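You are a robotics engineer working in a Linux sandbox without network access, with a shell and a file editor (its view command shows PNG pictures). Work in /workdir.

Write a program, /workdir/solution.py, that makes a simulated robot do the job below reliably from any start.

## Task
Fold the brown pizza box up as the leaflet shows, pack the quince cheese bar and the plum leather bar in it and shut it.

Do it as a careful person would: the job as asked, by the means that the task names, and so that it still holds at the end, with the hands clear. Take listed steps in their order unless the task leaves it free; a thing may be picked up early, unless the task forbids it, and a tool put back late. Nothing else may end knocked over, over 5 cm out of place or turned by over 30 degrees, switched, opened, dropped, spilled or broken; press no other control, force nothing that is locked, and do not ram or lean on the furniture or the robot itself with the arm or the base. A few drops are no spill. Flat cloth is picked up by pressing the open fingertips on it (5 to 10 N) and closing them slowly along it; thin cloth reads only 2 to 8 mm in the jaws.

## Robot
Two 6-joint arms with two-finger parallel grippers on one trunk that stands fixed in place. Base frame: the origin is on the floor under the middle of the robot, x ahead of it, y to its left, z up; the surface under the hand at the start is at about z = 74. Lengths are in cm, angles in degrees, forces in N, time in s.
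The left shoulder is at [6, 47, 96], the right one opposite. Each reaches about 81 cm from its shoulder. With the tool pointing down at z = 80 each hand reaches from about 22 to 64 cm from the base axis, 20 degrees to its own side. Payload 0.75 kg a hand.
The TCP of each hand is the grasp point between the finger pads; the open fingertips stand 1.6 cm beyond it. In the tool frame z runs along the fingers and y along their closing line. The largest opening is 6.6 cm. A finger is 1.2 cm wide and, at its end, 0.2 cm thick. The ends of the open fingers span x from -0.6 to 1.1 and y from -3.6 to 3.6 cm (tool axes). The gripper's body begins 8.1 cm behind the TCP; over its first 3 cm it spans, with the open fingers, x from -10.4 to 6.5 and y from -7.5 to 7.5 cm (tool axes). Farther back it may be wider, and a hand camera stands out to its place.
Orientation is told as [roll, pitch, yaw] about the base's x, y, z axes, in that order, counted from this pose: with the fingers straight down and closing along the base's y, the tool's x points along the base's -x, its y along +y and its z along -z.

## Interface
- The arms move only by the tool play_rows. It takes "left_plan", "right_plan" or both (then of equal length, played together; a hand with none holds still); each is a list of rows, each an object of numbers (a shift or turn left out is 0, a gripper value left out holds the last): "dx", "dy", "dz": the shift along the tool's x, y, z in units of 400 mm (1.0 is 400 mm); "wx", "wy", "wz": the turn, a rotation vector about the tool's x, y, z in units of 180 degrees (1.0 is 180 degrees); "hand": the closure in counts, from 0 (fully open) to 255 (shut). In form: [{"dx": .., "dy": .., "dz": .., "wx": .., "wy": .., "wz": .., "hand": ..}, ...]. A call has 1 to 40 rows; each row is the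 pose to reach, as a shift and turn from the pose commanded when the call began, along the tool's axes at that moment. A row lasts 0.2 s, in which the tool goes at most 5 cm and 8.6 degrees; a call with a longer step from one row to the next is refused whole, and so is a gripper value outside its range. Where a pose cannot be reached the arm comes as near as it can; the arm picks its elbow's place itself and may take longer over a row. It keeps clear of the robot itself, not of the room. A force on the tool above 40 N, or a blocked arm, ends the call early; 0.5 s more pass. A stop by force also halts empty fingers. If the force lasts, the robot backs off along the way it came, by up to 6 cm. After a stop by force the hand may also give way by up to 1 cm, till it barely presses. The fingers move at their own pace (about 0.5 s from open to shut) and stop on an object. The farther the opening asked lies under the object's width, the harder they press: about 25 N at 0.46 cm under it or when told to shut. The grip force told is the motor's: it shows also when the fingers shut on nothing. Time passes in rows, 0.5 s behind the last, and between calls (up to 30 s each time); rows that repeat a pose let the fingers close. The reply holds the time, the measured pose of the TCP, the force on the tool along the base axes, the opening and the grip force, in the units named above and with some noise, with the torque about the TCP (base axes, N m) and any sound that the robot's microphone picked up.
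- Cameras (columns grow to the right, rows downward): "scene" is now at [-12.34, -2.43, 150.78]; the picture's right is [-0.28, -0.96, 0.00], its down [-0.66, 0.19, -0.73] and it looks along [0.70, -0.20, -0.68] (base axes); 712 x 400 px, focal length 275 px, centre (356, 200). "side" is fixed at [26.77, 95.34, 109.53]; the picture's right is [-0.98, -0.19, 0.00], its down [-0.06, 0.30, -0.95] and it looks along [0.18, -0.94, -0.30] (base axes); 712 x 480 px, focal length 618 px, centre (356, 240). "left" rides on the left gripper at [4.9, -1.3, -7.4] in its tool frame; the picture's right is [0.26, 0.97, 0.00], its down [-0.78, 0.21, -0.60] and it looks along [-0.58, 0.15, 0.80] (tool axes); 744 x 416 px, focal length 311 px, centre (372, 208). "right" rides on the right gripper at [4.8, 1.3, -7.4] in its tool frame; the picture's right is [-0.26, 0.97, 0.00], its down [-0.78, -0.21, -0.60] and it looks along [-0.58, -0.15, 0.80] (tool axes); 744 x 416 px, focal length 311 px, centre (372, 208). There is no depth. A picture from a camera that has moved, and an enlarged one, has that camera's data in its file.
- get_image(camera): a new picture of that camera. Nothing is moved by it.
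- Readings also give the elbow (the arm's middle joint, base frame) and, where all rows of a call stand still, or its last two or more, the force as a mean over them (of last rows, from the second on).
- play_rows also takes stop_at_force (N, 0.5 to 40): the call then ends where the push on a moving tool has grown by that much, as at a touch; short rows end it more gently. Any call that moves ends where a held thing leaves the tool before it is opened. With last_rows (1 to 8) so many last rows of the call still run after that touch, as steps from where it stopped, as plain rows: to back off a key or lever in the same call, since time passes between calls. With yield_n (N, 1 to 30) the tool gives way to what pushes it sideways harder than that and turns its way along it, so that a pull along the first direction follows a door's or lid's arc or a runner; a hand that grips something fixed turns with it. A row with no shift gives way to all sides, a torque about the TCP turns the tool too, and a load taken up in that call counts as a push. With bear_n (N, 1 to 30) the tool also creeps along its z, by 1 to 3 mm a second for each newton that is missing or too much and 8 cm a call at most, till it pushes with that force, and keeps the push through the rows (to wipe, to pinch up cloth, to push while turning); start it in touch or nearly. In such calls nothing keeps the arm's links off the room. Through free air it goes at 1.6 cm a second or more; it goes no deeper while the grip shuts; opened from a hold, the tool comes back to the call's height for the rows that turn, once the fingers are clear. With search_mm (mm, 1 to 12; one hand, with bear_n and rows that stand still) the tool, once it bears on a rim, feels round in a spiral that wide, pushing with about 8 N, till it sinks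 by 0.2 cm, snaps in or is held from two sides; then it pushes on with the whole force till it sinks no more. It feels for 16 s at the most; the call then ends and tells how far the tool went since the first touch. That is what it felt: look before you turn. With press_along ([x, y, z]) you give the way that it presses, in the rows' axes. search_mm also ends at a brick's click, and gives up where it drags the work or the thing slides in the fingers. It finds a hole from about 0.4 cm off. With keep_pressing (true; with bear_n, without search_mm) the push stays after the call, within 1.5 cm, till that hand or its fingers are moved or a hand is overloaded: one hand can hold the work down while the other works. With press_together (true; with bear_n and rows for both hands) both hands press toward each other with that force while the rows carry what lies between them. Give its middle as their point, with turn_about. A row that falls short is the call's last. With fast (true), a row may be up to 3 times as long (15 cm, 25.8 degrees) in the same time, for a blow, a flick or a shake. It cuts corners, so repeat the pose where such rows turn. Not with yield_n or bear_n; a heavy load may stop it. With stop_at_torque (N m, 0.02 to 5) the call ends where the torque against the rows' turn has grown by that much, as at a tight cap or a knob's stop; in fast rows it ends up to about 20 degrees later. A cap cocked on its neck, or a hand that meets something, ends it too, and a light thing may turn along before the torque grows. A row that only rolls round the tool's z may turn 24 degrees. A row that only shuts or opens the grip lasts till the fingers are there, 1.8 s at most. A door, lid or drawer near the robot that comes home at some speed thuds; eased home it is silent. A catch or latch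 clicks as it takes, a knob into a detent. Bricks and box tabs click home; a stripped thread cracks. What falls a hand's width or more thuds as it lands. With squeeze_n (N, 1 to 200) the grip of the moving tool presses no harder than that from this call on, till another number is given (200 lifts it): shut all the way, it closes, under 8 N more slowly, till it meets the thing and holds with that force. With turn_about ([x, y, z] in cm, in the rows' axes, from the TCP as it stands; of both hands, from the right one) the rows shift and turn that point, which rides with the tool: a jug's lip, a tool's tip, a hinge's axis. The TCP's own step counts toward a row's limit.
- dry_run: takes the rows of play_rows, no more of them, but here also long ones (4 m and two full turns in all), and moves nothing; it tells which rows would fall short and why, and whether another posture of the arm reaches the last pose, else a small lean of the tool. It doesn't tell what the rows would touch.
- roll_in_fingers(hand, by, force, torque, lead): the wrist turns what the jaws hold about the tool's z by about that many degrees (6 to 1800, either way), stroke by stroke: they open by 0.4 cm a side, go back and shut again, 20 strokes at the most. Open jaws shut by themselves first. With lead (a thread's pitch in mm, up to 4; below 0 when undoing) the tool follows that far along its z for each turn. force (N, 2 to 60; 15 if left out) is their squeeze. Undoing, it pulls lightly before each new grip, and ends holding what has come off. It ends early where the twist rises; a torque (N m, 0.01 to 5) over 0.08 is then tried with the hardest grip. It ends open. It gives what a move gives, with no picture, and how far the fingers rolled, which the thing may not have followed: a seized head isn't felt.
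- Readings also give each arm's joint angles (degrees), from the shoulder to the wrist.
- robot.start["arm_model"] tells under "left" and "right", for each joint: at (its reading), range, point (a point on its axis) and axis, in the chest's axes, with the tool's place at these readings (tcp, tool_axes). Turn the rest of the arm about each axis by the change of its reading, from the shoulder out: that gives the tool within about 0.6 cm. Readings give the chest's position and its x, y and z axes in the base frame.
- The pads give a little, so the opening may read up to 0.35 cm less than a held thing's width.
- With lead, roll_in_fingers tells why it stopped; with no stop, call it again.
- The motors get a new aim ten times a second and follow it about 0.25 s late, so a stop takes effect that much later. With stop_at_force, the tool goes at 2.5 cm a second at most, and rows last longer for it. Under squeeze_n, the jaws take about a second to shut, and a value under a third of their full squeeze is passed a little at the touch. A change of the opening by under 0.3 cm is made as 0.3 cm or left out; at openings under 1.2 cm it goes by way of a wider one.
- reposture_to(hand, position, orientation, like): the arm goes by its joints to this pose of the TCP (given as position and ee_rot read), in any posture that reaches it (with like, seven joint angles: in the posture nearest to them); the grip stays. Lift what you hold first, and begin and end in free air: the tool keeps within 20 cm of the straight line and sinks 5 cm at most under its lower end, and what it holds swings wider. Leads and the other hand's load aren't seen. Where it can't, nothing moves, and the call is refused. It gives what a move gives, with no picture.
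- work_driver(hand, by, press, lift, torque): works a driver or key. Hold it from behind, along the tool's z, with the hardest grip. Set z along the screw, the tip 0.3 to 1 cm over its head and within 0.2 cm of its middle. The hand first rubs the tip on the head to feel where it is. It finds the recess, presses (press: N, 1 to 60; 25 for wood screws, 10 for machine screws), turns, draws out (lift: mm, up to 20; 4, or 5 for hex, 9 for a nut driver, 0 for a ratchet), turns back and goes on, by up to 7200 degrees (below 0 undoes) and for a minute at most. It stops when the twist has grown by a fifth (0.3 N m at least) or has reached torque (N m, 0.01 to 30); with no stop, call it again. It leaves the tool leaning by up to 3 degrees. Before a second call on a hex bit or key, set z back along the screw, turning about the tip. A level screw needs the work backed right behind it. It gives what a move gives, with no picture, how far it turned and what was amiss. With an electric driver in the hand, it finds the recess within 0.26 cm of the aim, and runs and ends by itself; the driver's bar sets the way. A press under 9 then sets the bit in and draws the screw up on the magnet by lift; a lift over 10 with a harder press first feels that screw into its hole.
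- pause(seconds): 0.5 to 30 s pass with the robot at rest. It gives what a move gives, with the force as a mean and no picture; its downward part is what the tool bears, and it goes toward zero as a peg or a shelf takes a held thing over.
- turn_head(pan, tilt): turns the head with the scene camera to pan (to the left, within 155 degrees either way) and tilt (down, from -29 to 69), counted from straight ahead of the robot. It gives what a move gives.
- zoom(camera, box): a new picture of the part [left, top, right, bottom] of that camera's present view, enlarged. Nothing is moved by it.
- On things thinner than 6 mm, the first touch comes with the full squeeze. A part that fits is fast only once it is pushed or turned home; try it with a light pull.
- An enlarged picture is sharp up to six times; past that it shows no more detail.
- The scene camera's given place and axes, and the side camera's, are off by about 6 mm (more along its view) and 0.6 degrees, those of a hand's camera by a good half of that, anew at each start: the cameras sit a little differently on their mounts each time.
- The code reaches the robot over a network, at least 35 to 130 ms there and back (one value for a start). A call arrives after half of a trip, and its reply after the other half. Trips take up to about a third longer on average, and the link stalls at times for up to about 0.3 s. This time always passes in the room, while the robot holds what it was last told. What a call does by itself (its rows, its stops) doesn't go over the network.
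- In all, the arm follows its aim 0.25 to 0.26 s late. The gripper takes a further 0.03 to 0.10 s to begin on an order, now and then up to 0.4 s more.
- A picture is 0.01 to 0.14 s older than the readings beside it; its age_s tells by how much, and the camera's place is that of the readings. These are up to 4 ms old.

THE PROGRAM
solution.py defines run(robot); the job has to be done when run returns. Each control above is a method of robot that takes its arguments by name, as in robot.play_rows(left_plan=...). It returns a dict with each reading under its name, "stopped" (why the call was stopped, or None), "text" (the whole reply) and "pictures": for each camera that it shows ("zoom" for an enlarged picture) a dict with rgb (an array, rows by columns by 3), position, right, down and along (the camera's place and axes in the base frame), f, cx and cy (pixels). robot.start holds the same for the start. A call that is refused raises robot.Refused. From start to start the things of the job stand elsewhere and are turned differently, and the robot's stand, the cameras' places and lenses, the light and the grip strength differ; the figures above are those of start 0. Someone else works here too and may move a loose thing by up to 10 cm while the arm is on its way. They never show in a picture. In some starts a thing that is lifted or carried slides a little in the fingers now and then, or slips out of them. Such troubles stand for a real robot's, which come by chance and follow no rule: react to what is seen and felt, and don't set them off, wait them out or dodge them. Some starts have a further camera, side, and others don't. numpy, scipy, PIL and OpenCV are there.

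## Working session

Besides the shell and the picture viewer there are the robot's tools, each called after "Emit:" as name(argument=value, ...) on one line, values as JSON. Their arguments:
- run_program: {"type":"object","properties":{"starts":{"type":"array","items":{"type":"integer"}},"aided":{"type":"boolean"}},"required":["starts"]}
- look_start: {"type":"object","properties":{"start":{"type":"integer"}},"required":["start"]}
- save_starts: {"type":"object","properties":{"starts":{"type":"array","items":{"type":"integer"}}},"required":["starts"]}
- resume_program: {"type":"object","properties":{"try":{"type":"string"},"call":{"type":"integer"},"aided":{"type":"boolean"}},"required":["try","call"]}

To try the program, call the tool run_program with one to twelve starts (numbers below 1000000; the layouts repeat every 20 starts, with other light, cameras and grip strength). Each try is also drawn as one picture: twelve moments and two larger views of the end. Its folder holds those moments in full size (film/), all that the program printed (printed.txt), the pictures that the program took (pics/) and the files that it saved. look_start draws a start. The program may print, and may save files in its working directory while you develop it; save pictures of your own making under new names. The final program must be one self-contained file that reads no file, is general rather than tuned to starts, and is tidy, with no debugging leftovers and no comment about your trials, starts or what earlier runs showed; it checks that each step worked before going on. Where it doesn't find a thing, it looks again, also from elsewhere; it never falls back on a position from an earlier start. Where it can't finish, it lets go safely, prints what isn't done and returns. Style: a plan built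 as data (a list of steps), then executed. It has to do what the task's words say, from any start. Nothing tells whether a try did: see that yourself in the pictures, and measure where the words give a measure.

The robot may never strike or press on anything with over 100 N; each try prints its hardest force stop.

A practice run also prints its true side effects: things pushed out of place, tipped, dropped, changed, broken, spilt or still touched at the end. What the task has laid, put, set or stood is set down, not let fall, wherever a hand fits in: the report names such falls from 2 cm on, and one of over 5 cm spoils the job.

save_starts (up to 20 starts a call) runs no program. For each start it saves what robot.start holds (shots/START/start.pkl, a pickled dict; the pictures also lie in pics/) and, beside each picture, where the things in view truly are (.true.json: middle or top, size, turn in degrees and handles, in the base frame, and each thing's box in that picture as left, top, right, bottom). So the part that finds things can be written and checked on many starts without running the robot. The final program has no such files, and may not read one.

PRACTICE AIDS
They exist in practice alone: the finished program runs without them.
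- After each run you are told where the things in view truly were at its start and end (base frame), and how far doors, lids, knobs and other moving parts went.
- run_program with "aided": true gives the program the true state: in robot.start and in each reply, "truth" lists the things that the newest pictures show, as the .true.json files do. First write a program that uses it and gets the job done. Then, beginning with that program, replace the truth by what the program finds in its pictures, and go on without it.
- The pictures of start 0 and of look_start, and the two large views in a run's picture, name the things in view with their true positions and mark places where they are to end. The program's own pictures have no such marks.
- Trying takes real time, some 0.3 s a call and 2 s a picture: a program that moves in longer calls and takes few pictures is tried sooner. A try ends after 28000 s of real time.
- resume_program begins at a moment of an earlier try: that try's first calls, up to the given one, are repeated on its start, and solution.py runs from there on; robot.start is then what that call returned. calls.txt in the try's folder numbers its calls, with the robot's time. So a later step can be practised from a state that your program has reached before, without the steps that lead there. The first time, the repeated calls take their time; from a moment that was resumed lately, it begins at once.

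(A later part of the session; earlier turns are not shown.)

```bash
cd /workdir; ls; grep -n "def prise" -A75 dev/job.py
```

```text
__pycache__
dev
dev_059
pics
runs
shots
solution.py
start0
tmp
89:def prise_stages(crease, inward, slant, tilt, goal=58):
90-    """Jaws take an ear by its edges, the inner fingertip in the slit beside it, and turn it up with its side."""
91-    axis, upright, low = np.cross(Z, inward), tool(rot(inward, slant) @ -Z, inward), Z * 0.5 * abs(sind(slant))
92-    bite = closure(EAR_WIDE - 0.7)
93-
94-    def landing(high, grip, force=0.0):
95-        return crease - inward * 2.85 + low + Z * high, rot(axis, tilt) @ upright, grip, bearing(force)
96-
97-    def turned(angle, grip, force, up=0.0):
98-        swing = rot(axis, angle)
99-        middle = crease + Z * CARD / 2 + swing @ (low - inward * (3.5 if grip == OPEN else 2.95) + Z * (up - CARD / 2))
100-        return middle, swing @ upright, grip, bearing(force, swing @ inward * min(2.6, angle / 4))
101-
102-    return ([landing(1.0, OPEN)], [landing(0.4, OPEN), landing(0.15, OPEN), landing(0.15, OPEN, 7)], [landing(0.15, bite, 7)] * 6,
103-            [turned(a, bite, 8) for a in np.r_[0:goal:1.2, goal, goal]] + [turned(a, bite, 4) for a in np.arange(goal, 27, -3.0)],
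104-            [turned(28, OPEN, 0)] * 3 + [turned(25, OPEN, 0, up) for up in (0.3, 0.6, 1.0, 2.0, 4.0, 6.0)])
105-
106-
107-def edge_of(inward, angle):
108-    """Where the outer corner of a wall's top edge is, seen from the table under its crease."""
109-    return Z * CARD / 2 + (WALL * sind(angle) - CARD / 2 * cosd(angle)) * Z - (WALL * cosd(angle) + CARD / 2 * sind(angle)) * inward
110-
111-
112-def cam_pose(crease, inward, slant, angle, force=0.0, up=0.0):
113-    """Shut fingers, tilting inward, whose back bears on the top edge of a wall."""
114-    swing = rot(np.cross(Z, inward), np.interp(angle, (58, 125, 145), (0, 37, 49 - 0.3 * slant)))
115-    axes, deep = swing @ tool(rot(inward, slant) @ -Z, inward), np.interp(angle, (60, 105, 130), (3.0, 2.4, 3.0))
116-    lever = swing @ inward * (0.17 + BACK * deep) - axes[:, 2] * deep
117-    push = force * rot(np.cross(Z, inward), np.interp(angle, (95, 140), (0, 75))) @ inward
118-    return crease + edge_of(inward, angle) - lever + Z * up, axes, SHUT, np.r_[push, np.cross(lever, push) / 100]
119-
120-
121-def clamp_stages(corner, along, inward):
122-    """Jaws lay a folded ear flat against its side: one fingertip pushes it round, the other backs the side from outside."""
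123-    axes = tool(along * 0.4 - Z, inward)
124-
125-    def pose(far, inner, outer, up=0.0):
126-        return corner + along * far + inward * (inner - outer) / 2 + Z * up, axes, closure(inner + outer)
127-
128-    shut = [pose(2.9, 3.0, 0.6), pose(3.0, 2.4, 0.4), pose(3.1, 1.6, 0.3), pose(3.2, 0.9, 0.2), pose(3.2, 0.45, 0.15)]
129-    return ([pose(-3.0, 3.2, 1.2, 3.0)], [pose(-3.0, 3.2, 1.2), pose(2.7, 3.2, 1.2), pose(2.7, 3.2, 1.2)],
130-            shut + [shut[-1][:2] + (SHUT,)] * 4, [pose(3.0, inner, 0.2) for inner in (0.9, 1.6, 2.4, 3.2, 3.2)] + [pose(0.0, 3.2, 0.2), pose(-1.5, 3.2, 0.2), pose(-1.5, 3.2, 0.2, 3.0)])
131-
132-
133-def twist_stages(crease, axis, flat, start):
134-    """Jaws pinch a standing ear from above and turn it about its crease."""
135-    def pose(angle, grip, up=0.0):
136-        out = rot(axis, angle) @ flat
137-        return crease + out * 3.7 + Z * up, tool(-Z, np.cross(axis, out)), grip
138-
139-    ajar = closure(2.5)
140-    return ([pose(start, OPEN, 3)], [pose(start, OPEN)] + [pose(start, SHUT)] * 4,
141-            [pose(a, SHUT) for a in np.r_[start:150:5, 150, 150]],
142-            [pose(a, SHUT) for a in range(150, 89, -7)] + [pose(90, ajar)] * 3 + [pose(90, ajar, 3.5)])
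143-
144-
145-def carry_stages(source, target, tilt, cant, clear, pitch=0.0):
146-    """Jaws take a bar by its long sides and set it down elsewhere, turned back by its pitch; places are (x, y, yaw, height of what it lies on)."""
147-    def pose(place, high, grip):
148-        axes = rot(Z, place[2]) @ rot(X, cant) @ lean(0, tilt if place is target else tilt - pitch)
149-        return vec(place[0], place[1], TABLE + high), axes, grip
150-
151-    low, ajar, far = 0.35 + 0.5 * sind(tilt) + 2.3 * abs(sind(cant)), closure(BAR_WIDE + 0.9), np.linalg.norm((target - source)[:2])
152-    before = source + np.r_[(target - source)[:2], wrap(target[2] - source[2]), 0] * max(0, 1 - RISE_AT / max(far, 1))
153-    level = OVER_BAR if far > RISE_AT else clear
154-    return ([pose(source, 10, OPEN), pose(source, max(clear, 5), OPEN)], [pose(source, source[3] + low, OPEN)] + [pose(source, source[3] + low, SHUT)] * 6,
155-            [pose(source, level, SHUT), pose(before, level, SHUT)], [pose(before, clear, SHUT), pose(target, clear, SHUT)],
156-            [pose(target, target[3] + low - 0.15, SHUT)] * 2, [pose(target, target[3] + low + 0.1, grip) for grip in (SHUT, ajar, ajar, ajar)] + [pose(target, 10, ajar)])
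157-
158-
159-def nudge_stages(middle, high, slide, axes):
160-    """Fingertips rest lightly on a bar and slide it."""
161-    top, ajar, force = np.r_[middle[:2], TABLE + high], closure(2.5), bearing(4)
162-    return ([(top + Z, axes, ajar)], [(top, axes, ajar), (top, axes, ajar, force)],
163-            [(top + slide, axes, ajar, force)], [(top + slide + Z * up, axes, ajar) for up in (0.3, 2, 7)])
164-
--
507:    def prise(self, name, crease, inward, slant):
508-        h = self.hands
509-        for _ in range(3):
510-            tilt = (-1.5, -2.4, -0.7)[self.earlier((name, "prise")) % 3]
511-            press, bite, fold, leave = self.approach(name, prise_stages(crease, inward, slant, tilt))
512-            h.move(name, *press, pace=0.3)
513-            h.move(name, *bite, squeeze_n=20)
514-            show(h, "bite", name)
515-            if h.opening(name) > EAR_WIDE - 0.23:
516-                try:
517-                    return h.move(name, *fold, spin=3, jolts=2)
518-                finally:
519-                    show(h, "fold", name)
520-                    h.move(name, *leave, jolts=1)
521-            h.move(name, press[1], press[1], press[0])
522-
523-    def crush(self, name, crease, inward, slant, start, goal):
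524-        """Takes a side so far over that it springs back to upright."""
525-        h, flip = self.hands, np.eye(3)
526-
527-        def pose(angle, force=0.0, up=0.0):
528-            tip, axes, *rest = cam_pose(crease, inward, slant, angle, force, up)
529-            return tip, axes @ flip, *rest
530-
531-        def reached():
532-            tip, axes = h.tip(name)
533-            normal = unit(axes[:, 1] * np.sign(axes[:, 1] @ inward) + BACK * axes[:, 2])
534-            return min(range(100, 175), key=lambda a: abs((crease + edge_of(inward, a) - tip) @ normal - 0.16))
535-
536-        over = [pose(start - 11)] + [pose(a, (a - start) / 12) for a in np.arange(start, 138, 4.0)]
537-        over, = self.approach(name, [[pose(start - 11, 0, 4)], over], 0.3)
538-        flip = pose(start - 11)[1].T @ over[0][1]
539-        h.move(name, *over, pace=1.0)
540-        with suppress(Failed):
541-            for go in range(3):
542-                extra = 0.0
543-                if go and reached() < goal:
544-                    h.move(name, pose(122, 3), pose(136, 5), pace=1.0)
545-                while reached() < goal and extra < 22 and h.force(name) < 35.5:
546-                    extra += np.clip(min((36 - h.force(name)) / 4, (goal - reached()) / 2.2), 0.7, 3)
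547-                    h.move(name, *[pose(min(goal + 1, 138 + extra), 6 + extra)] * 2)
548-        show(h, f"crushed {extra:.0f} a{reached()} t{np.degrees(np.arctan2(-h.tip(name)[1][:, 2] @ inward, -h.tip(name)[1][2, 2])):.0f}", name)
549-        h.move(name, *[pose(a, (a - 85) / 20) for a in range(reached(), 84, -6)], pose(80), pose(80, 0, 4))
550-
551-    def fold_side(self, sign):
552-        """One go at a side: the first lifts it off the table, the next ones bend it further and further over."""
553-        part, name = SIDES[sign] + "side", "left" if sign > 0 else "right"
554-        self.bring(part if self.angles[part] < STEEP else part + ", over")
555-        start, inward = self.angles[part], self.way(-sign, 0)
556-        if start < 12:
557-            self.expect({part: 25})
558-            self.hold(16, **{OTHER[name]: self.pad(OTHER[name], 3 * sign, -3, tilt=40)})
559-            self.prise(name, self.at(sign * SIDE_AT, sign * 10.6), inward, 14 if sign > 0 else 20)
560-            self.lift(OTHER[name])
561-        elif start < STEEP:
562-            # The head sees the far side face on from 30 to 50 degrees; a stroke bears too low a guess, but not too high a one.
563-            least = start - 2 if sign < 0 or start > 52 else min(start, 35)
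564-            anchor = min(JAWS - (WALL * cosd(least) + (0.15 - TAPER * WALL) * sind(least)) - 0.6, 5.2)
565-            start = min(start, least + 5)
566-            self.expect({part: start + 16})
567-            self.stroke(name, stroke_stages(self.at(sign * SIDE_AT, sign * 6.3), inward, 6 if sign > 0 else 20, WALL, start, 152, anchor, 52, 12), 6)
568-        else:
569-            self.expect({part: 87, **{SIDES[sign] + ear: -15 for ear in ENDS.values()}})
570-            self.steady(OTHER[name])
571-            self.crush(name, self.at(sign * SIDE_AT, sign * 4), inward, 10 if sign > 0 else 20, start, 150.5 + 1.5 * sign + min(self.earlier(part), 2))
572-            self.lift(OTHER[name])
573-
574-    def stands(self, part):
575-        """A side has to be pushed over at least once; the more often it was, the less is asked of it."""
576-        return self.goes[part] > 0 and self.angles[part] >= SIDE_DONE[part] - 2 * (self.goes[part] - 1)
577-
578-    def fold_ears(self, end):
579-        """One go at both ears of an end: the first turns them in, the next lays them flat against their sides."""
580-        h, name = self.hands, "left" if end > 0 else "right"
581-        self.bring("ears")
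582-        self.steady(OTHER[name])
```

```bash
cd /workdir; cat dev/job.py | sed -n 1,88p; sed -n 165,506p dev/job.py
```

```text
# ---------------------------------------------------------------- moves on the card
WALL, TOP, INNER, EAR_WIDE = 5.82, 0.67, 5.56, 5.3
SIDE_AT, END_AT, EAR_AT = 8.15, 8.65, 8.32
JAWS = 2 * HALF_OPEN
TAPER, BACK = 0.088, 0.418
GUARD, GUARD_HIGH = 17.8, 83.0
BODY = np.array([(-10.8, 0, -12.6), (6.1, 0, -9.6), (1.1, 7.5, -9.7), (1.1, -7.5, -9.7), (-3.4, 7.5, -12.6), (-3.4, -7.5, -12.6)])
FINGERS = np.array([(x, side * (HALF_OPEN + 0.2 + BACK * deep), -deep) for x in (-1, 1) for side in (-1, 1) for deep in np.arange(0, 7, 0.5)])
OPEN, SHUT = 0.0, 255.0
STEEP = 55  # from this angle on, a side is pushed over by its top edge
OVER_BAR, OVER_WALL = 3.4, 8.2
RISE_AT = 23.0  # a bar is carried low till it is this far from its place, where it still clears the box's corners
# front wall, wall top, inner wall, fingertip's place on the inner wall, tilt, other fingertip's gap, push forward and down
ROLL = np.array([(0, 0, 14, 4.3, 48, 9, 0, 0), (20, 8, 27, 4.0, 48, 9, 0, 0), (50, 9, 26, 3.2, 48, 4, 0, 0), (75, 8, 22, 2.2, 44, 3, 0, 0),
                 (90, 10, 22, 1.6, 38, 2, 0, 0), (90, 35, 24, 1.6, 34, 1.3, 0.5, 1), (90, 62, 24, 1.6, 30, 0.6, 0.5, 2), (90, 84, 22, 1.6, 26, 0.3, 0, 4),
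                 (90, 90, 30, 1.6, 22, 0.2, 0, 5), (90, 90, 45, 1.7, 18, 0.1, 0, 4), (90, 90, 58, 2.2, 12, 0.1, 0, 3), (90, 88, 66, 4.0, 6, 0, 0, 2)])
PARK = {"left": (vec(30, 38, 96), lean(-20, 0)), "right": (vec(30, -38, 96), lean(20, 0))}


def closure(width):
    return float(np.clip(255 * (1 - width / JAWS), 0, 255))


def tool(along, closing):
    """Tool axes from the way the fingers point and the line on which they close."""
    z = unit(along)
    y = unit(closing - z * (closing @ z))
    return np.stack([np.cross(y, z), y, z], 1)


def stroke_shape(length, start, goal, anchor, steepest):
    """Rows of (tilt, width, angle) for jaws that fold a flap while one fingertip stays inside its crease."""
    def corner(angle):
        return vec(-length * cosd(angle) - 0.15 * sind(angle) - anchor, length * sind(angle) - 0.15 * cosd(angle) - 0.15)

    height, rows = max(corner(start)[1], 0.0), []
    for angle in np.arange(start, goal + 1.9, 2.0):
        edge = corner(angle)
        share = min(height / np.linalg.norm(edge), 1)
        tilt = max(0.0, np.degrees(np.arctan2(edge[1], -edge[0]) - np.arcsin(share)))
        if tilt > steepest or share > 0.95:
            break
        out, up = vec(-cosd(tilt), sind(tilt)), vec(sind(tilt), cosd(tilt))
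        normal = vec(-sind(angle), -cosd(angle))
        by_edge = edge @ out - TAPER * (edge @ up)
        by_tip = (0.15 - vec(anchor, 0.15) @ normal) / max(out @ normal, 1e-3)
        rows.append((tilt, by_edge if angle - tilt < 85 else by_tip, angle))
    return np.array(rows)


def hull_of(way):
    """The outermost points of the gripper's body all along a way."""
    return np.concatenate([tip + BODY @ axes.T for tip, axes, *_ in way])


def guard_gaps(points):
    """How far points are ahead of the robot's own body."""
    return points[:, 0] + 0.4 * np.maximum(0, points[:, 2] - GUARD_HIGH) - GUARD


def bearing(force, lever=np.zeros(3)):
    """The push of a fingertip that bears down, at a lever from the middle of the jaws."""
    return np.r_[-Z * force, np.cross(lever, -Z * force) / 100]


def stroke_stages(crease, inward, slant, length, start, goal, anchor, steepest, force, first=0.0):
    """One fingertip pins the card inside a crease while the jaws tilt and close, so that the other brings the flap over."""
    axis, upright = np.cross(Z, inward), tool(rot(inward, slant) @ -Z, inward)
    pin = crease + inward * anchor + Z * (CARD + 0.5 * abs(sind(slant)))
    shape = stroke_shape(length, start, goal, anchor, steepest)

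    def pose(tilt, width, grip, up=0.0):
        lever = rot(axis, tilt) @ inward * width / 2
        return pin - lever + Z * up, rot(axis, tilt) @ upright, grip, bearing(0 if up else force * (1 - tilt / 170), lever)

    bite = closure(shape[0, 1] - 0.6)
    fold = [pose(t, shape[0, 1], bite) for t in np.arange(first, 0, 0.5)]
    fold += [pose(t, w, closure(w - 0.6 * min(1, (goal - a) / 30))) for t, w, a in shape]
    back = [(t, w) for t, w, _ in shape[:2:-3]]
    back += [(back[-1][0], w) for w in np.r_[np.linspace(back[-1][1], JAWS, 3)[1:], JAWS]]
    leave = [pose(t, w, closure(before))[:3] + (bearing(force / 2),) for (_, before), (t, w) in zip(back, back[1:])]
    leave += [pose(back[-1][0], JAWS, OPEN, up) for up in (0.6, 7.0)]
    return ([pose(first, JAWS, OPEN, 0.7)], [pose(first, JAWS, OPEN, 0.3), pose(first, JAWS, OPEN, 0.05), pose(first, JAWS, OPEN)],
            [pose(first, shape[0, 1], bite)] * 4, fold + fold[-1:] * 2, leave)



# ---------------------------------------------------------------- the job
# Where the box has to lie (x, y, yaw) for the arms to reach each fold, and how far off it may be.
STATIONS = {"far side": (vec(32.5, 2, 4), vec(2.6, 3, 4)), "far side, over": (vec(33, 2, 4), vec(1.8, 3, 4)),
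            "near side": (vec(38.7, -4.6, 8), vec(1.9, 2.6, 4)), "near side, over": (vec(39.2, -5.4, 7), vec(1.3, 2.2, 5)),
            "ears": (vec(35, 1, 0), vec(1.8, 3, 3.5)), "walls": (vec(35, 1, 0), vec(3, 4, 4.5)),
            "near wing": (vec(38, -14.5, -4), vec(2, 2.5, 4)), "lid": (vec(35.5, -12, 6.5), vec(2, 3, 3.5))}
WORK_AREA = np.array([(15, -29), (52.5, -29), (52.5, 60), (15, 60)])
ROLL_LANE = np.array([(27, -40), (43.5, -40), (43.5, 0), (27, 0)])
HANDY, RIDGE_AT = vec(42, -32), 37.5
OTHER = {"left": "right", "right": "left"}
SEATS = {QUINCE: 2.8, PLUM: -2.8}
# Where in the box a bar may lie: below the rim, and clear of the lid's wings and flap.
BERTH = vec(-6.9, -6.9, -1), vec(6.9, 7.9, 5.4)


class Job:
    """What is known of the box and the bars, and the moves that fold and pack them."""

    def __init__(self, robot):
        self.hands = Hands(robot)
        self.pose, self.bars, self.set_down, self.inside = None, {}, set(), set()
        self.astray = self.fallen = None
        self.angles, self.last_seen = dict.fromkeys(PANELS, 0.0), dict.fromkeys(PANELS, 0.0)
        self.scene, self.scene_error, self.table, self.room = None, np.zeros(6), None, None
        self.unsure, self.goes = set(), Counter()
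        self.calibrated = self.locked = self.raised = self.home = self.troubled = False

    def at(self, u, v, z=0.0):
        origin, axes = frame(self.pose)
        return origin + axes @ vec(u, v, z)

    def way(self, u, v, z=0.0):
        return rot(Z, self.pose[2]) @ vec(u, v, z)

    def in_box(self, points):
        origin, axes = frame(self.pose)
        return (points - origin) @ axes

    def expect(self, angles):
        """Notes the angles at which a move should leave some panels; the next look measures them anew."""
        self.angles.update(angles)
        self.unsure.update(angles)

    def earlier(self, what):
        """How often this was tried before."""
        self.goes[what] += 1
        return self.goes[what] - 1

    # ------------------------------------------------------------ getting about
    def ease(self, name, stages):
        """How far the arm stays from its joints' limits, a straight wrist, the robot's body and what stands on the table."""
        arm, way = self.hands.arms[name], [pose for stage in stages for pose in stage]
        joints = [arm.inverse(tip - axes @ TIP, axes) for tip, axes, *_ in way]
        if any(q is None for q in joints) or np.abs(np.diff(joints, axis=0)).max(initial=0) > 120:
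            return -99
        body = hull_of(way)
        tcp, axes = arm.forward(arm.motors_for(joints[guard_gaps(body).argmin() // len(BODY)]))
        own = min(10 * guard_gaps(hull_of([(tcp + axes @ TIP, axes)])).min(),
                  *(min(margin(q), q[4] + 0.01 * (180 - abs(q[5]))) for q in joints))
        return own - 60 if own < 4 else min(own, 5 * on_map(self.room, body - 0.2 * (body[:, 2:] - TABLE) * X).min())

    def either(self, name, stages):
        """The stages with the hand one way round or the other, whichever is easier."""
        turned = [[(tip, axes @ rot(Z, 180), *rest) for tip, axes, *rest in stage] for stage in stages]
        return max(stages, turned, key=lambda s: self.ease(name, s))

    def travel(self, clear=9.0, **goals):
        """Takes hands up, across and down to poses (tip, axes, closure)."""
        h, top = self.hands, TABLE + clear
        low = {name: h.straight(name, [(h.goal(name)[0] * (1, 1, 0) + Z * top, None, None)])
               for name in goals if h.goal(name)[0][2] < top - 0.5}
        if low:
            h.play(low)
        for name in goals:
            if h.arms[name].lost:
                h.reposture(name, *h.goal(name))
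        h.swing(**{name: (tip + Z * max(0, top - tip[2]), axes, grip) for name, (tip, axes, grip, *_) in goals.items()})
        low = {name: h.straight(name, [goal], pace=2.5) for name, goal in goals.items() if goal[0][2] < top}
        if low:
            h.play(low)

    def approach(self, name, stages, within=0.08, held=False):
        """Takes a hand to the first of the stages, the easier way round, and gives the others."""
        above, *rest = self.either(name, stages)
        self.travel(**{name: above[0]})
        self.hands.settle(name, within=within)
        if not held:
            self.confirm()
        return rest

    def park(self, *names):
        away = [name for name in names or PARK if np.linalg.norm(self.hands.goal(name)[0] - PARK[name][0]) > 1]
        if away:
            self.travel(**{name: PARK[name] + (OPEN,) for name in away})

    def back_off(self):
        """After a mishap: opens the jaws where they are and draws the hands out along their fingers."""
        h, self.troubled = self.hands, True
        for name in sorted(h.arms, key=lambda name: h.arms[name].push.any()):
            tip, axes = h.tip(name)
            ajar = closure(h.opening(name) + 1.5)
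            if tip[2] < TABLE + 15:
                with suppress(Failed, h.robot.Refused):
                    h.move(name, *[(tip, axes, ajar)] * 3, (tip - axes[:, 2] * 4 + Z, axes, ajar), pace=1.0)

    # ------------------------------------------------------------ looking
    def zoom(self, points, border):
        """An enlarged picture from the head that holds these points."""
        around = (points[:, None] + border * np.array([X, -X, Y, -Y])).reshape(-1, 3)
        pixels, size = project(self.scene, around), vec(*self.scene["rgb"].shape[1::-1])
        half = size * min(0.5, (np.ptp(pixels, axis=0) / size).max() / 2)
        middle = np.clip((pixels.min(0) + pixels.max(0)) / 2, half, size - half)
        reply = self.hands.call("zoom", camera="scene", box=np.r_[middle - half, middle + half].astype(int).tolist())
        return shifted(self.hands.balanced("scene", reply["pictures"]["zoom"]), self.scene_error)

    def zoom_on_box(self, border=3.0):
        return self.zoom(np.concatenate(panel_outlines(self.pose, self.angles) + panel_outlines(self.pose, {})), border)

    def look(self):
        """Measures the box's pose and folds; where they don't fit the picture, it looks wider and doubts every fold."""
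        for border, swing in ((3, 14), (3, 6), (14, 45), (3, 6), (3, 6)):
            view, before = self.zoom_on_box(border), self.pose
            note_look(self, view)
            guesses = [self.angles, self.last_seen] if self.troubled else [self.angles]
            self.pose, angles, misfit = measure_box(view, self.pose, guesses, self.unsure, range(-swing, swing + 1, 2))
            note_seen(self, angles, misfit)
            if border < 10 and misfit < 0.02 and apart(self.pose, before) < 3:
                self.angles, self.last_seen, self.unsure = angles, dict(angles), set()
                return
            if border > 10:
                self.unsure.update(part for part in PANELS if part.split()[-1] in RANGES)
        raise Failed("the box does not look as it should")

    def confirm(self):
        """Makes sure that the box still lies where a hand is about to touch it."""
        view = self.zoom_on_box()
        stayed = fit_box(view, self.pose, self.angles, (4, 3))[2]
        there, _, moved = fit_box(view, Evidence(view).locate(self.pose, self.angles, range(-15, 16, 3)), self.angles, (10, 5, 3))
        note_confirm(self, view, self.pose, stayed, there, moved)
        if moved > max(40, 1.15 * stayed + 10) and apart(there, self.pose) > 1.2:
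            raise Failed("the box has been moved")

    def find_box(self):
        h = self.hands
        for name in PARK:
            h.reposture(name, *PARK[name])
        for pan, tilt in ((8, 56), (8, 45), (35, 50), (-20, 50)):
            h.call("turn_head", pan=pan, tilt=tilt)
            h.gains.clear()
            view = h.picture("scene")
            self.scene, = h.balance("scene", [view], search_blank(view)[0])
            self.pose, score = search_blank(self.scene)
            if score > 0.4:
                return self.survey()
        raise Failed("no flat box is in sight")

    def survey(self):
        """Finds the bars and maps the table around them and the box."""
        view = self.find_bars()
        known = [oblong(place, BAR_LONG + 1, BAR_WIDE + 1) for place in self.bars.values() if place is not None]
        self.table, self.room = map_table(view, known + panel_outlines(self.pose, self.angles))

    def find_bars(self):
        view = shifted(self.hands.picture("scene"), self.scene_error)
        for name in BAR_HUES:
            place, score = search_bar(view, name, vec(45, -10), 36, 0.4)
            self.bars[name] = place if score > 0.3 else None
            note_bar(self, name, place, score)
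        return view

    def bar(self, name):
        """Where a bar lies; if the head does not see it, the right hand's camera looks from above."""
        for x, y in product((36, 50, 27), (-12, -30)):
            if self.bars[name] is None:
                over = self.either("right", [[(vec(x, y, TABLE + 18), lean(60, 15), OPEN)]])
                if self.ease("right", over) > 5:
                    self.travel(clear=18, right=over[0][0])
                    place, score = search_bar(self.hands.picture("right"), name, vec(x, y), 20, 0.3)
                    self.bars[name] = place if score > 0.4 else None
        if self.bars[name] is None:
            raise Failed(f"the {name} is not in sight")
        return self.bars[name]

    def viewpoints(self, name, count):
        """Poses from which a hand's camera sees much of the blank, with the joints set as differently as the work will set them."""
        arm, chance, poses = self.hands.arms[name], np.random.default_rng(self.earlier("viewpoints")), []
        rim = rim_points(placements(self.pose, {}), silhouette(self.scene, placements(self.pose, {}))[0])
        for k in range(8000):
            tip = vec(chance.uniform(24, 50), chance.uniform(-20, 20) + self.pose[1] / 2 - 6 * arm.side, TABLE + chance.uniform(6, 11))
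            axes = lean(arm.side * chance.uniform(30, 100), chance.uniform(0, 45), chance.uniform(-100, 100))
            view, body = mounted(arm.mount, tip - axes @ TIP, axes), hull_of([(tip, axes)])
            seen = in_view(view, rim, 30) & (np.linalg.norm(rim - view["position"], axis=1) < 32)
            if seen.mean() > 0.4 - k / 40000 and body[:, 0].min() > 22 and body[:, 2].min() > TABLE + 5:
                if self.ease(name, [[(tip, axes)]]) > 16 and on_map(self.room, tip[None])[0] > 8:
                    poses.append((tip, axes, OPEN))
            if len(poses) == count:
                return sorted(poses, key=lambda pose: arm.motors_at(*pose[:2])[5])
        raise Failed(f"the {name} hand cannot look at the box")

    def calibrate(self):
        """Measures the arms' joint errors and the cameras' places against the flat blank."""
        h, sights, mounts = self.hands, [], {}
        self.park()
        self.scene_error = np.zeros(6)
        self.pose = search_blank(h.picture("scene"))[0]
        self.pose = self.pose + fit_outline(self.zoom_on_box(), self.pose, {}, [0.6] * 6, (3, 3, 5), (25, 15, 8, 4, 4))[0][6:]
        self.align_scene()
        for name, arm in h.arms.items():
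            pictures, postures = [], []
            for pose in self.viewpoints(name, 10):
                h.swing(**{name: pose})
                pictures.append(h.picture(name))
                postures.append(h.motors(name))
            pictures = h.balance(name, pictures, self.pose)
            for view, motors in zip(pictures, postures):
                x, info, count = fit_outline(view, self.pose, {}, (2, 2, 2, 5, 5, 5), [1e-3] * 3, (60, 60, 40, 40, 25, 15, 8, 5, 4, 4))
                spread = np.linalg.inv(info[:6, :6]) + np.diag([0.05] * 3 + [0.1] * 3) ** 2
                note_sight(self, name, x, count, spread)
                if count > 60:
                    sights.append((name, motors, shifted(view, x), np.linalg.cholesky(np.linalg.inv(spread)).T))
            mounts[name] = fit_mount(arm.mount, pictures)
            self.park(name)
            self.confirm()
        self.pose, misses = fit_arms(h.arms, sights, mounts, self.pose)
        note_fit(self, sights, mounts, misses)
        agreed = Counter(sight[0] for sight, miss in zip(sights, misses) if np.linalg.norm(miss[:3]) < 0.5)
        if min(agreed[name] for name in h.arms) < 6:
            raise Failed("the hands' pictures do not agree")
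        self.align_scene()
        self.survey()
        self.calibrated = True

    def align_scene(self):
        """Corrects the head camera's place so that it shows the flat blank at its pose."""
        self.scene_error = np.zeros(6)
        self.scene_error = fit_outline(self.zoom_on_box(), self.pose, {}, [0.8] * 6, [1e-3] * 3, (25, 15, 8, 4, 4))[0][:6]

    # ------------------------------------------------------------ holding and shifting the box
    def pad(self, name, u, v, pose=None, tilt=30):
        """The pose of open fingers that rest on the flat card."""
        pose = self.pose if pose is None else pose
        origin, axes = frame(pose)
        return origin + axes @ vec(u, v, CARD + 0.5 * sind(tilt)), lean(pose[2] + 90 * self.hands.arms[name].side, tilt)

    def hold(self, force, **pads):
        h = self.hands
        self.travel(**{name: (tip + Z * 1.2, axes, OPEN) for name, (tip, axes) in pads.items()})
        h.settle(*pads, within=0.15, rounds=2)
        self.confirm()
        h.play({name: h.straight(name, [(tip, axes, OPEN), (tip, axes, OPEN, bearing(force))], pace=0.5)
                for name, (tip, axes) in pads.items()})

    def steady(self, name, force=12.0):
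        """Holds the blank down at that hand's end."""
        self.hold(force, **{name: self.pad(name, 0, 18 if name == "left" else -16)})

    def lift(self, *names):
        h = self.hands
        h.play({name: h.straight(name, [(h.tip(name)[0] + Z * up, None, None) for up in (0.3, 3.0)]) for name in names})

    def drag(self, target):
        """Slides the blank under both hands' fingertips."""
        h, start, force = self.hands, self.pose, 6.0
        target = start + (target - start) * min(1.0, 40 / (abs(target[2] - start[2]) + 1e-6))
        choices = {"left": [(0, 18), (4, 18), (0, 12), (4, 12), (4, 25), (-4, 12), (8, 12)],
                   "right": [(0, -12), (4, -12), (0, -17), (4, -17), (0, -6), (4, -6), (-4, -12), (-4, -17), (8, -6)]}
        if self.angles["front wall"] > 25:
            choices = {"left": [(0, 2), (0, 12)]}

        def ease(name, spot):
            pads = [self.pad(name, *spot, pose) for pose in (start, target)]
            return min(15, self.ease(name, [pads, [(tip + Z * 9, axes) for tip, axes in pads]]))

        spots = {name: max(spots, key=lambda spot: ease(name, spot)) for name, spots in choices.items()}
        spots = {name: spot for name, spot in spots.items() if ease(name, spot) > 3}
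        if not spots:
            raise Failed("the box is out of reach")
        ways = {name: [self.pad(name, *spot)] for name, spot in spots.items()}
        self.hold(force, **{name: way[0] for name, way in ways.items()})
        n = int(max(np.linalg.norm((target - start)[:2]), abs(target[2] - start[2]) / 3) / 0.7) + 1
        for t in np.arange(1, n + 1) / n:
            for name, way in ways.items():
                tip, axes = self.pad(name, *spots[name], start + (target - start) * t)
                way.append((tip, axes, OPEN, bearing(force) + np.r_[unit(tip - way[-1][0]) * force * 0.5, 0, 0, 0]))
        self.pose = target
        h.play({name: h.straight(name, way[1:] + way[-1:]) for name, way in ways.items()})
        show(h, "dragged", *spots)
        self.lift(*spots)

    def on_front(self, width=0.0, lean_out=0.0, force=0.0, pitch=0.0, up=0.0):
        """The right hand's pose astride the rolled front wall, with the box pitched about its front edge."""
        swing, flip = rot(self.way(1, 0), pitch), np.sign(self.hands.goal("right")[1][:, 1] @ self.way(0, 1))
        tip = self.at(0, -END_AT, up) + swing @ self.way(0, 0.33, 2.2)
        return tip, swing @ rot(self.way(1, 0), lean_out) @ tool(-Z, self.way(0, flip)), closure(width), bearing(force)

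    def take_front(self):
        h, tip = self.hands, self.at(0, 0.33 - END_AT, 2.2)
        down, = self.approach("right", [[(tip + Z * up, tool(-Z, self.way(0, 1)), closure(3.5))] for up in (6, 0)], 0.15)
        h.move("right", *down, *[self.on_front()] * 4, pace=2, squeeze_n=200)
        show(h, "taken", "right")
        if not 0.6 < h.opening("right") < 1.3:
            raise Failed("the front wall is not between the fingers")

    def leave_front(self, up=7.0):
        self.hands.move("right", *[self.on_front(3.0)] * 3, self.on_front(3.0, up=up))

    def shift(self, target):
        """Takes the box by its front wall and slides it."""
        self.take_front()
        start, way = self.pose, []
        n = int(max(np.linalg.norm((target - start)[:2]), abs(target[2] - start[2]) / 2.5) / 1.2) + 2
        for t in np.arange(n + 1) / n:
            self.pose = start + (target - start) * t
            way.append(self.on_front(pitch=3, up=0.5))
        self.hands.move("right", *way, *[self.on_front(force=3)] * 2, spin=2.5)
        self.leave_front()

    def bring(self, station):
        """Moves the box to a station unless it lies there; after a mishap, nearer to the station's middle."""
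        (target, leeway), share = STATIONS[station], 0.4 if self.troubled else 1.0
        self.troubled = False
        for _ in range(5):
            if (np.abs(self.pose - target) < leeway * share).all():
                return
            (self.shift if self.locked else self.drag)(target)
            self.park()
            self.look()
            share = 1.0
        raise Failed("the box does not follow the hands")

    # ------------------------------------------------------------ the sides and their ears
    def stroke(self, name, stages, squeeze):
        h = self.hands
        press, bite, fold, leave = self.approach(name, stages)
        h.move(name, *press, pace=0.3)
        h.move(name, *bite, squeeze_n=squeeze)
        show(h, "bite", name)
        h.move(name, *fold, spin=3)
        show(h, "fold", name)
        h.move(name, *leave, jolts=1)
```

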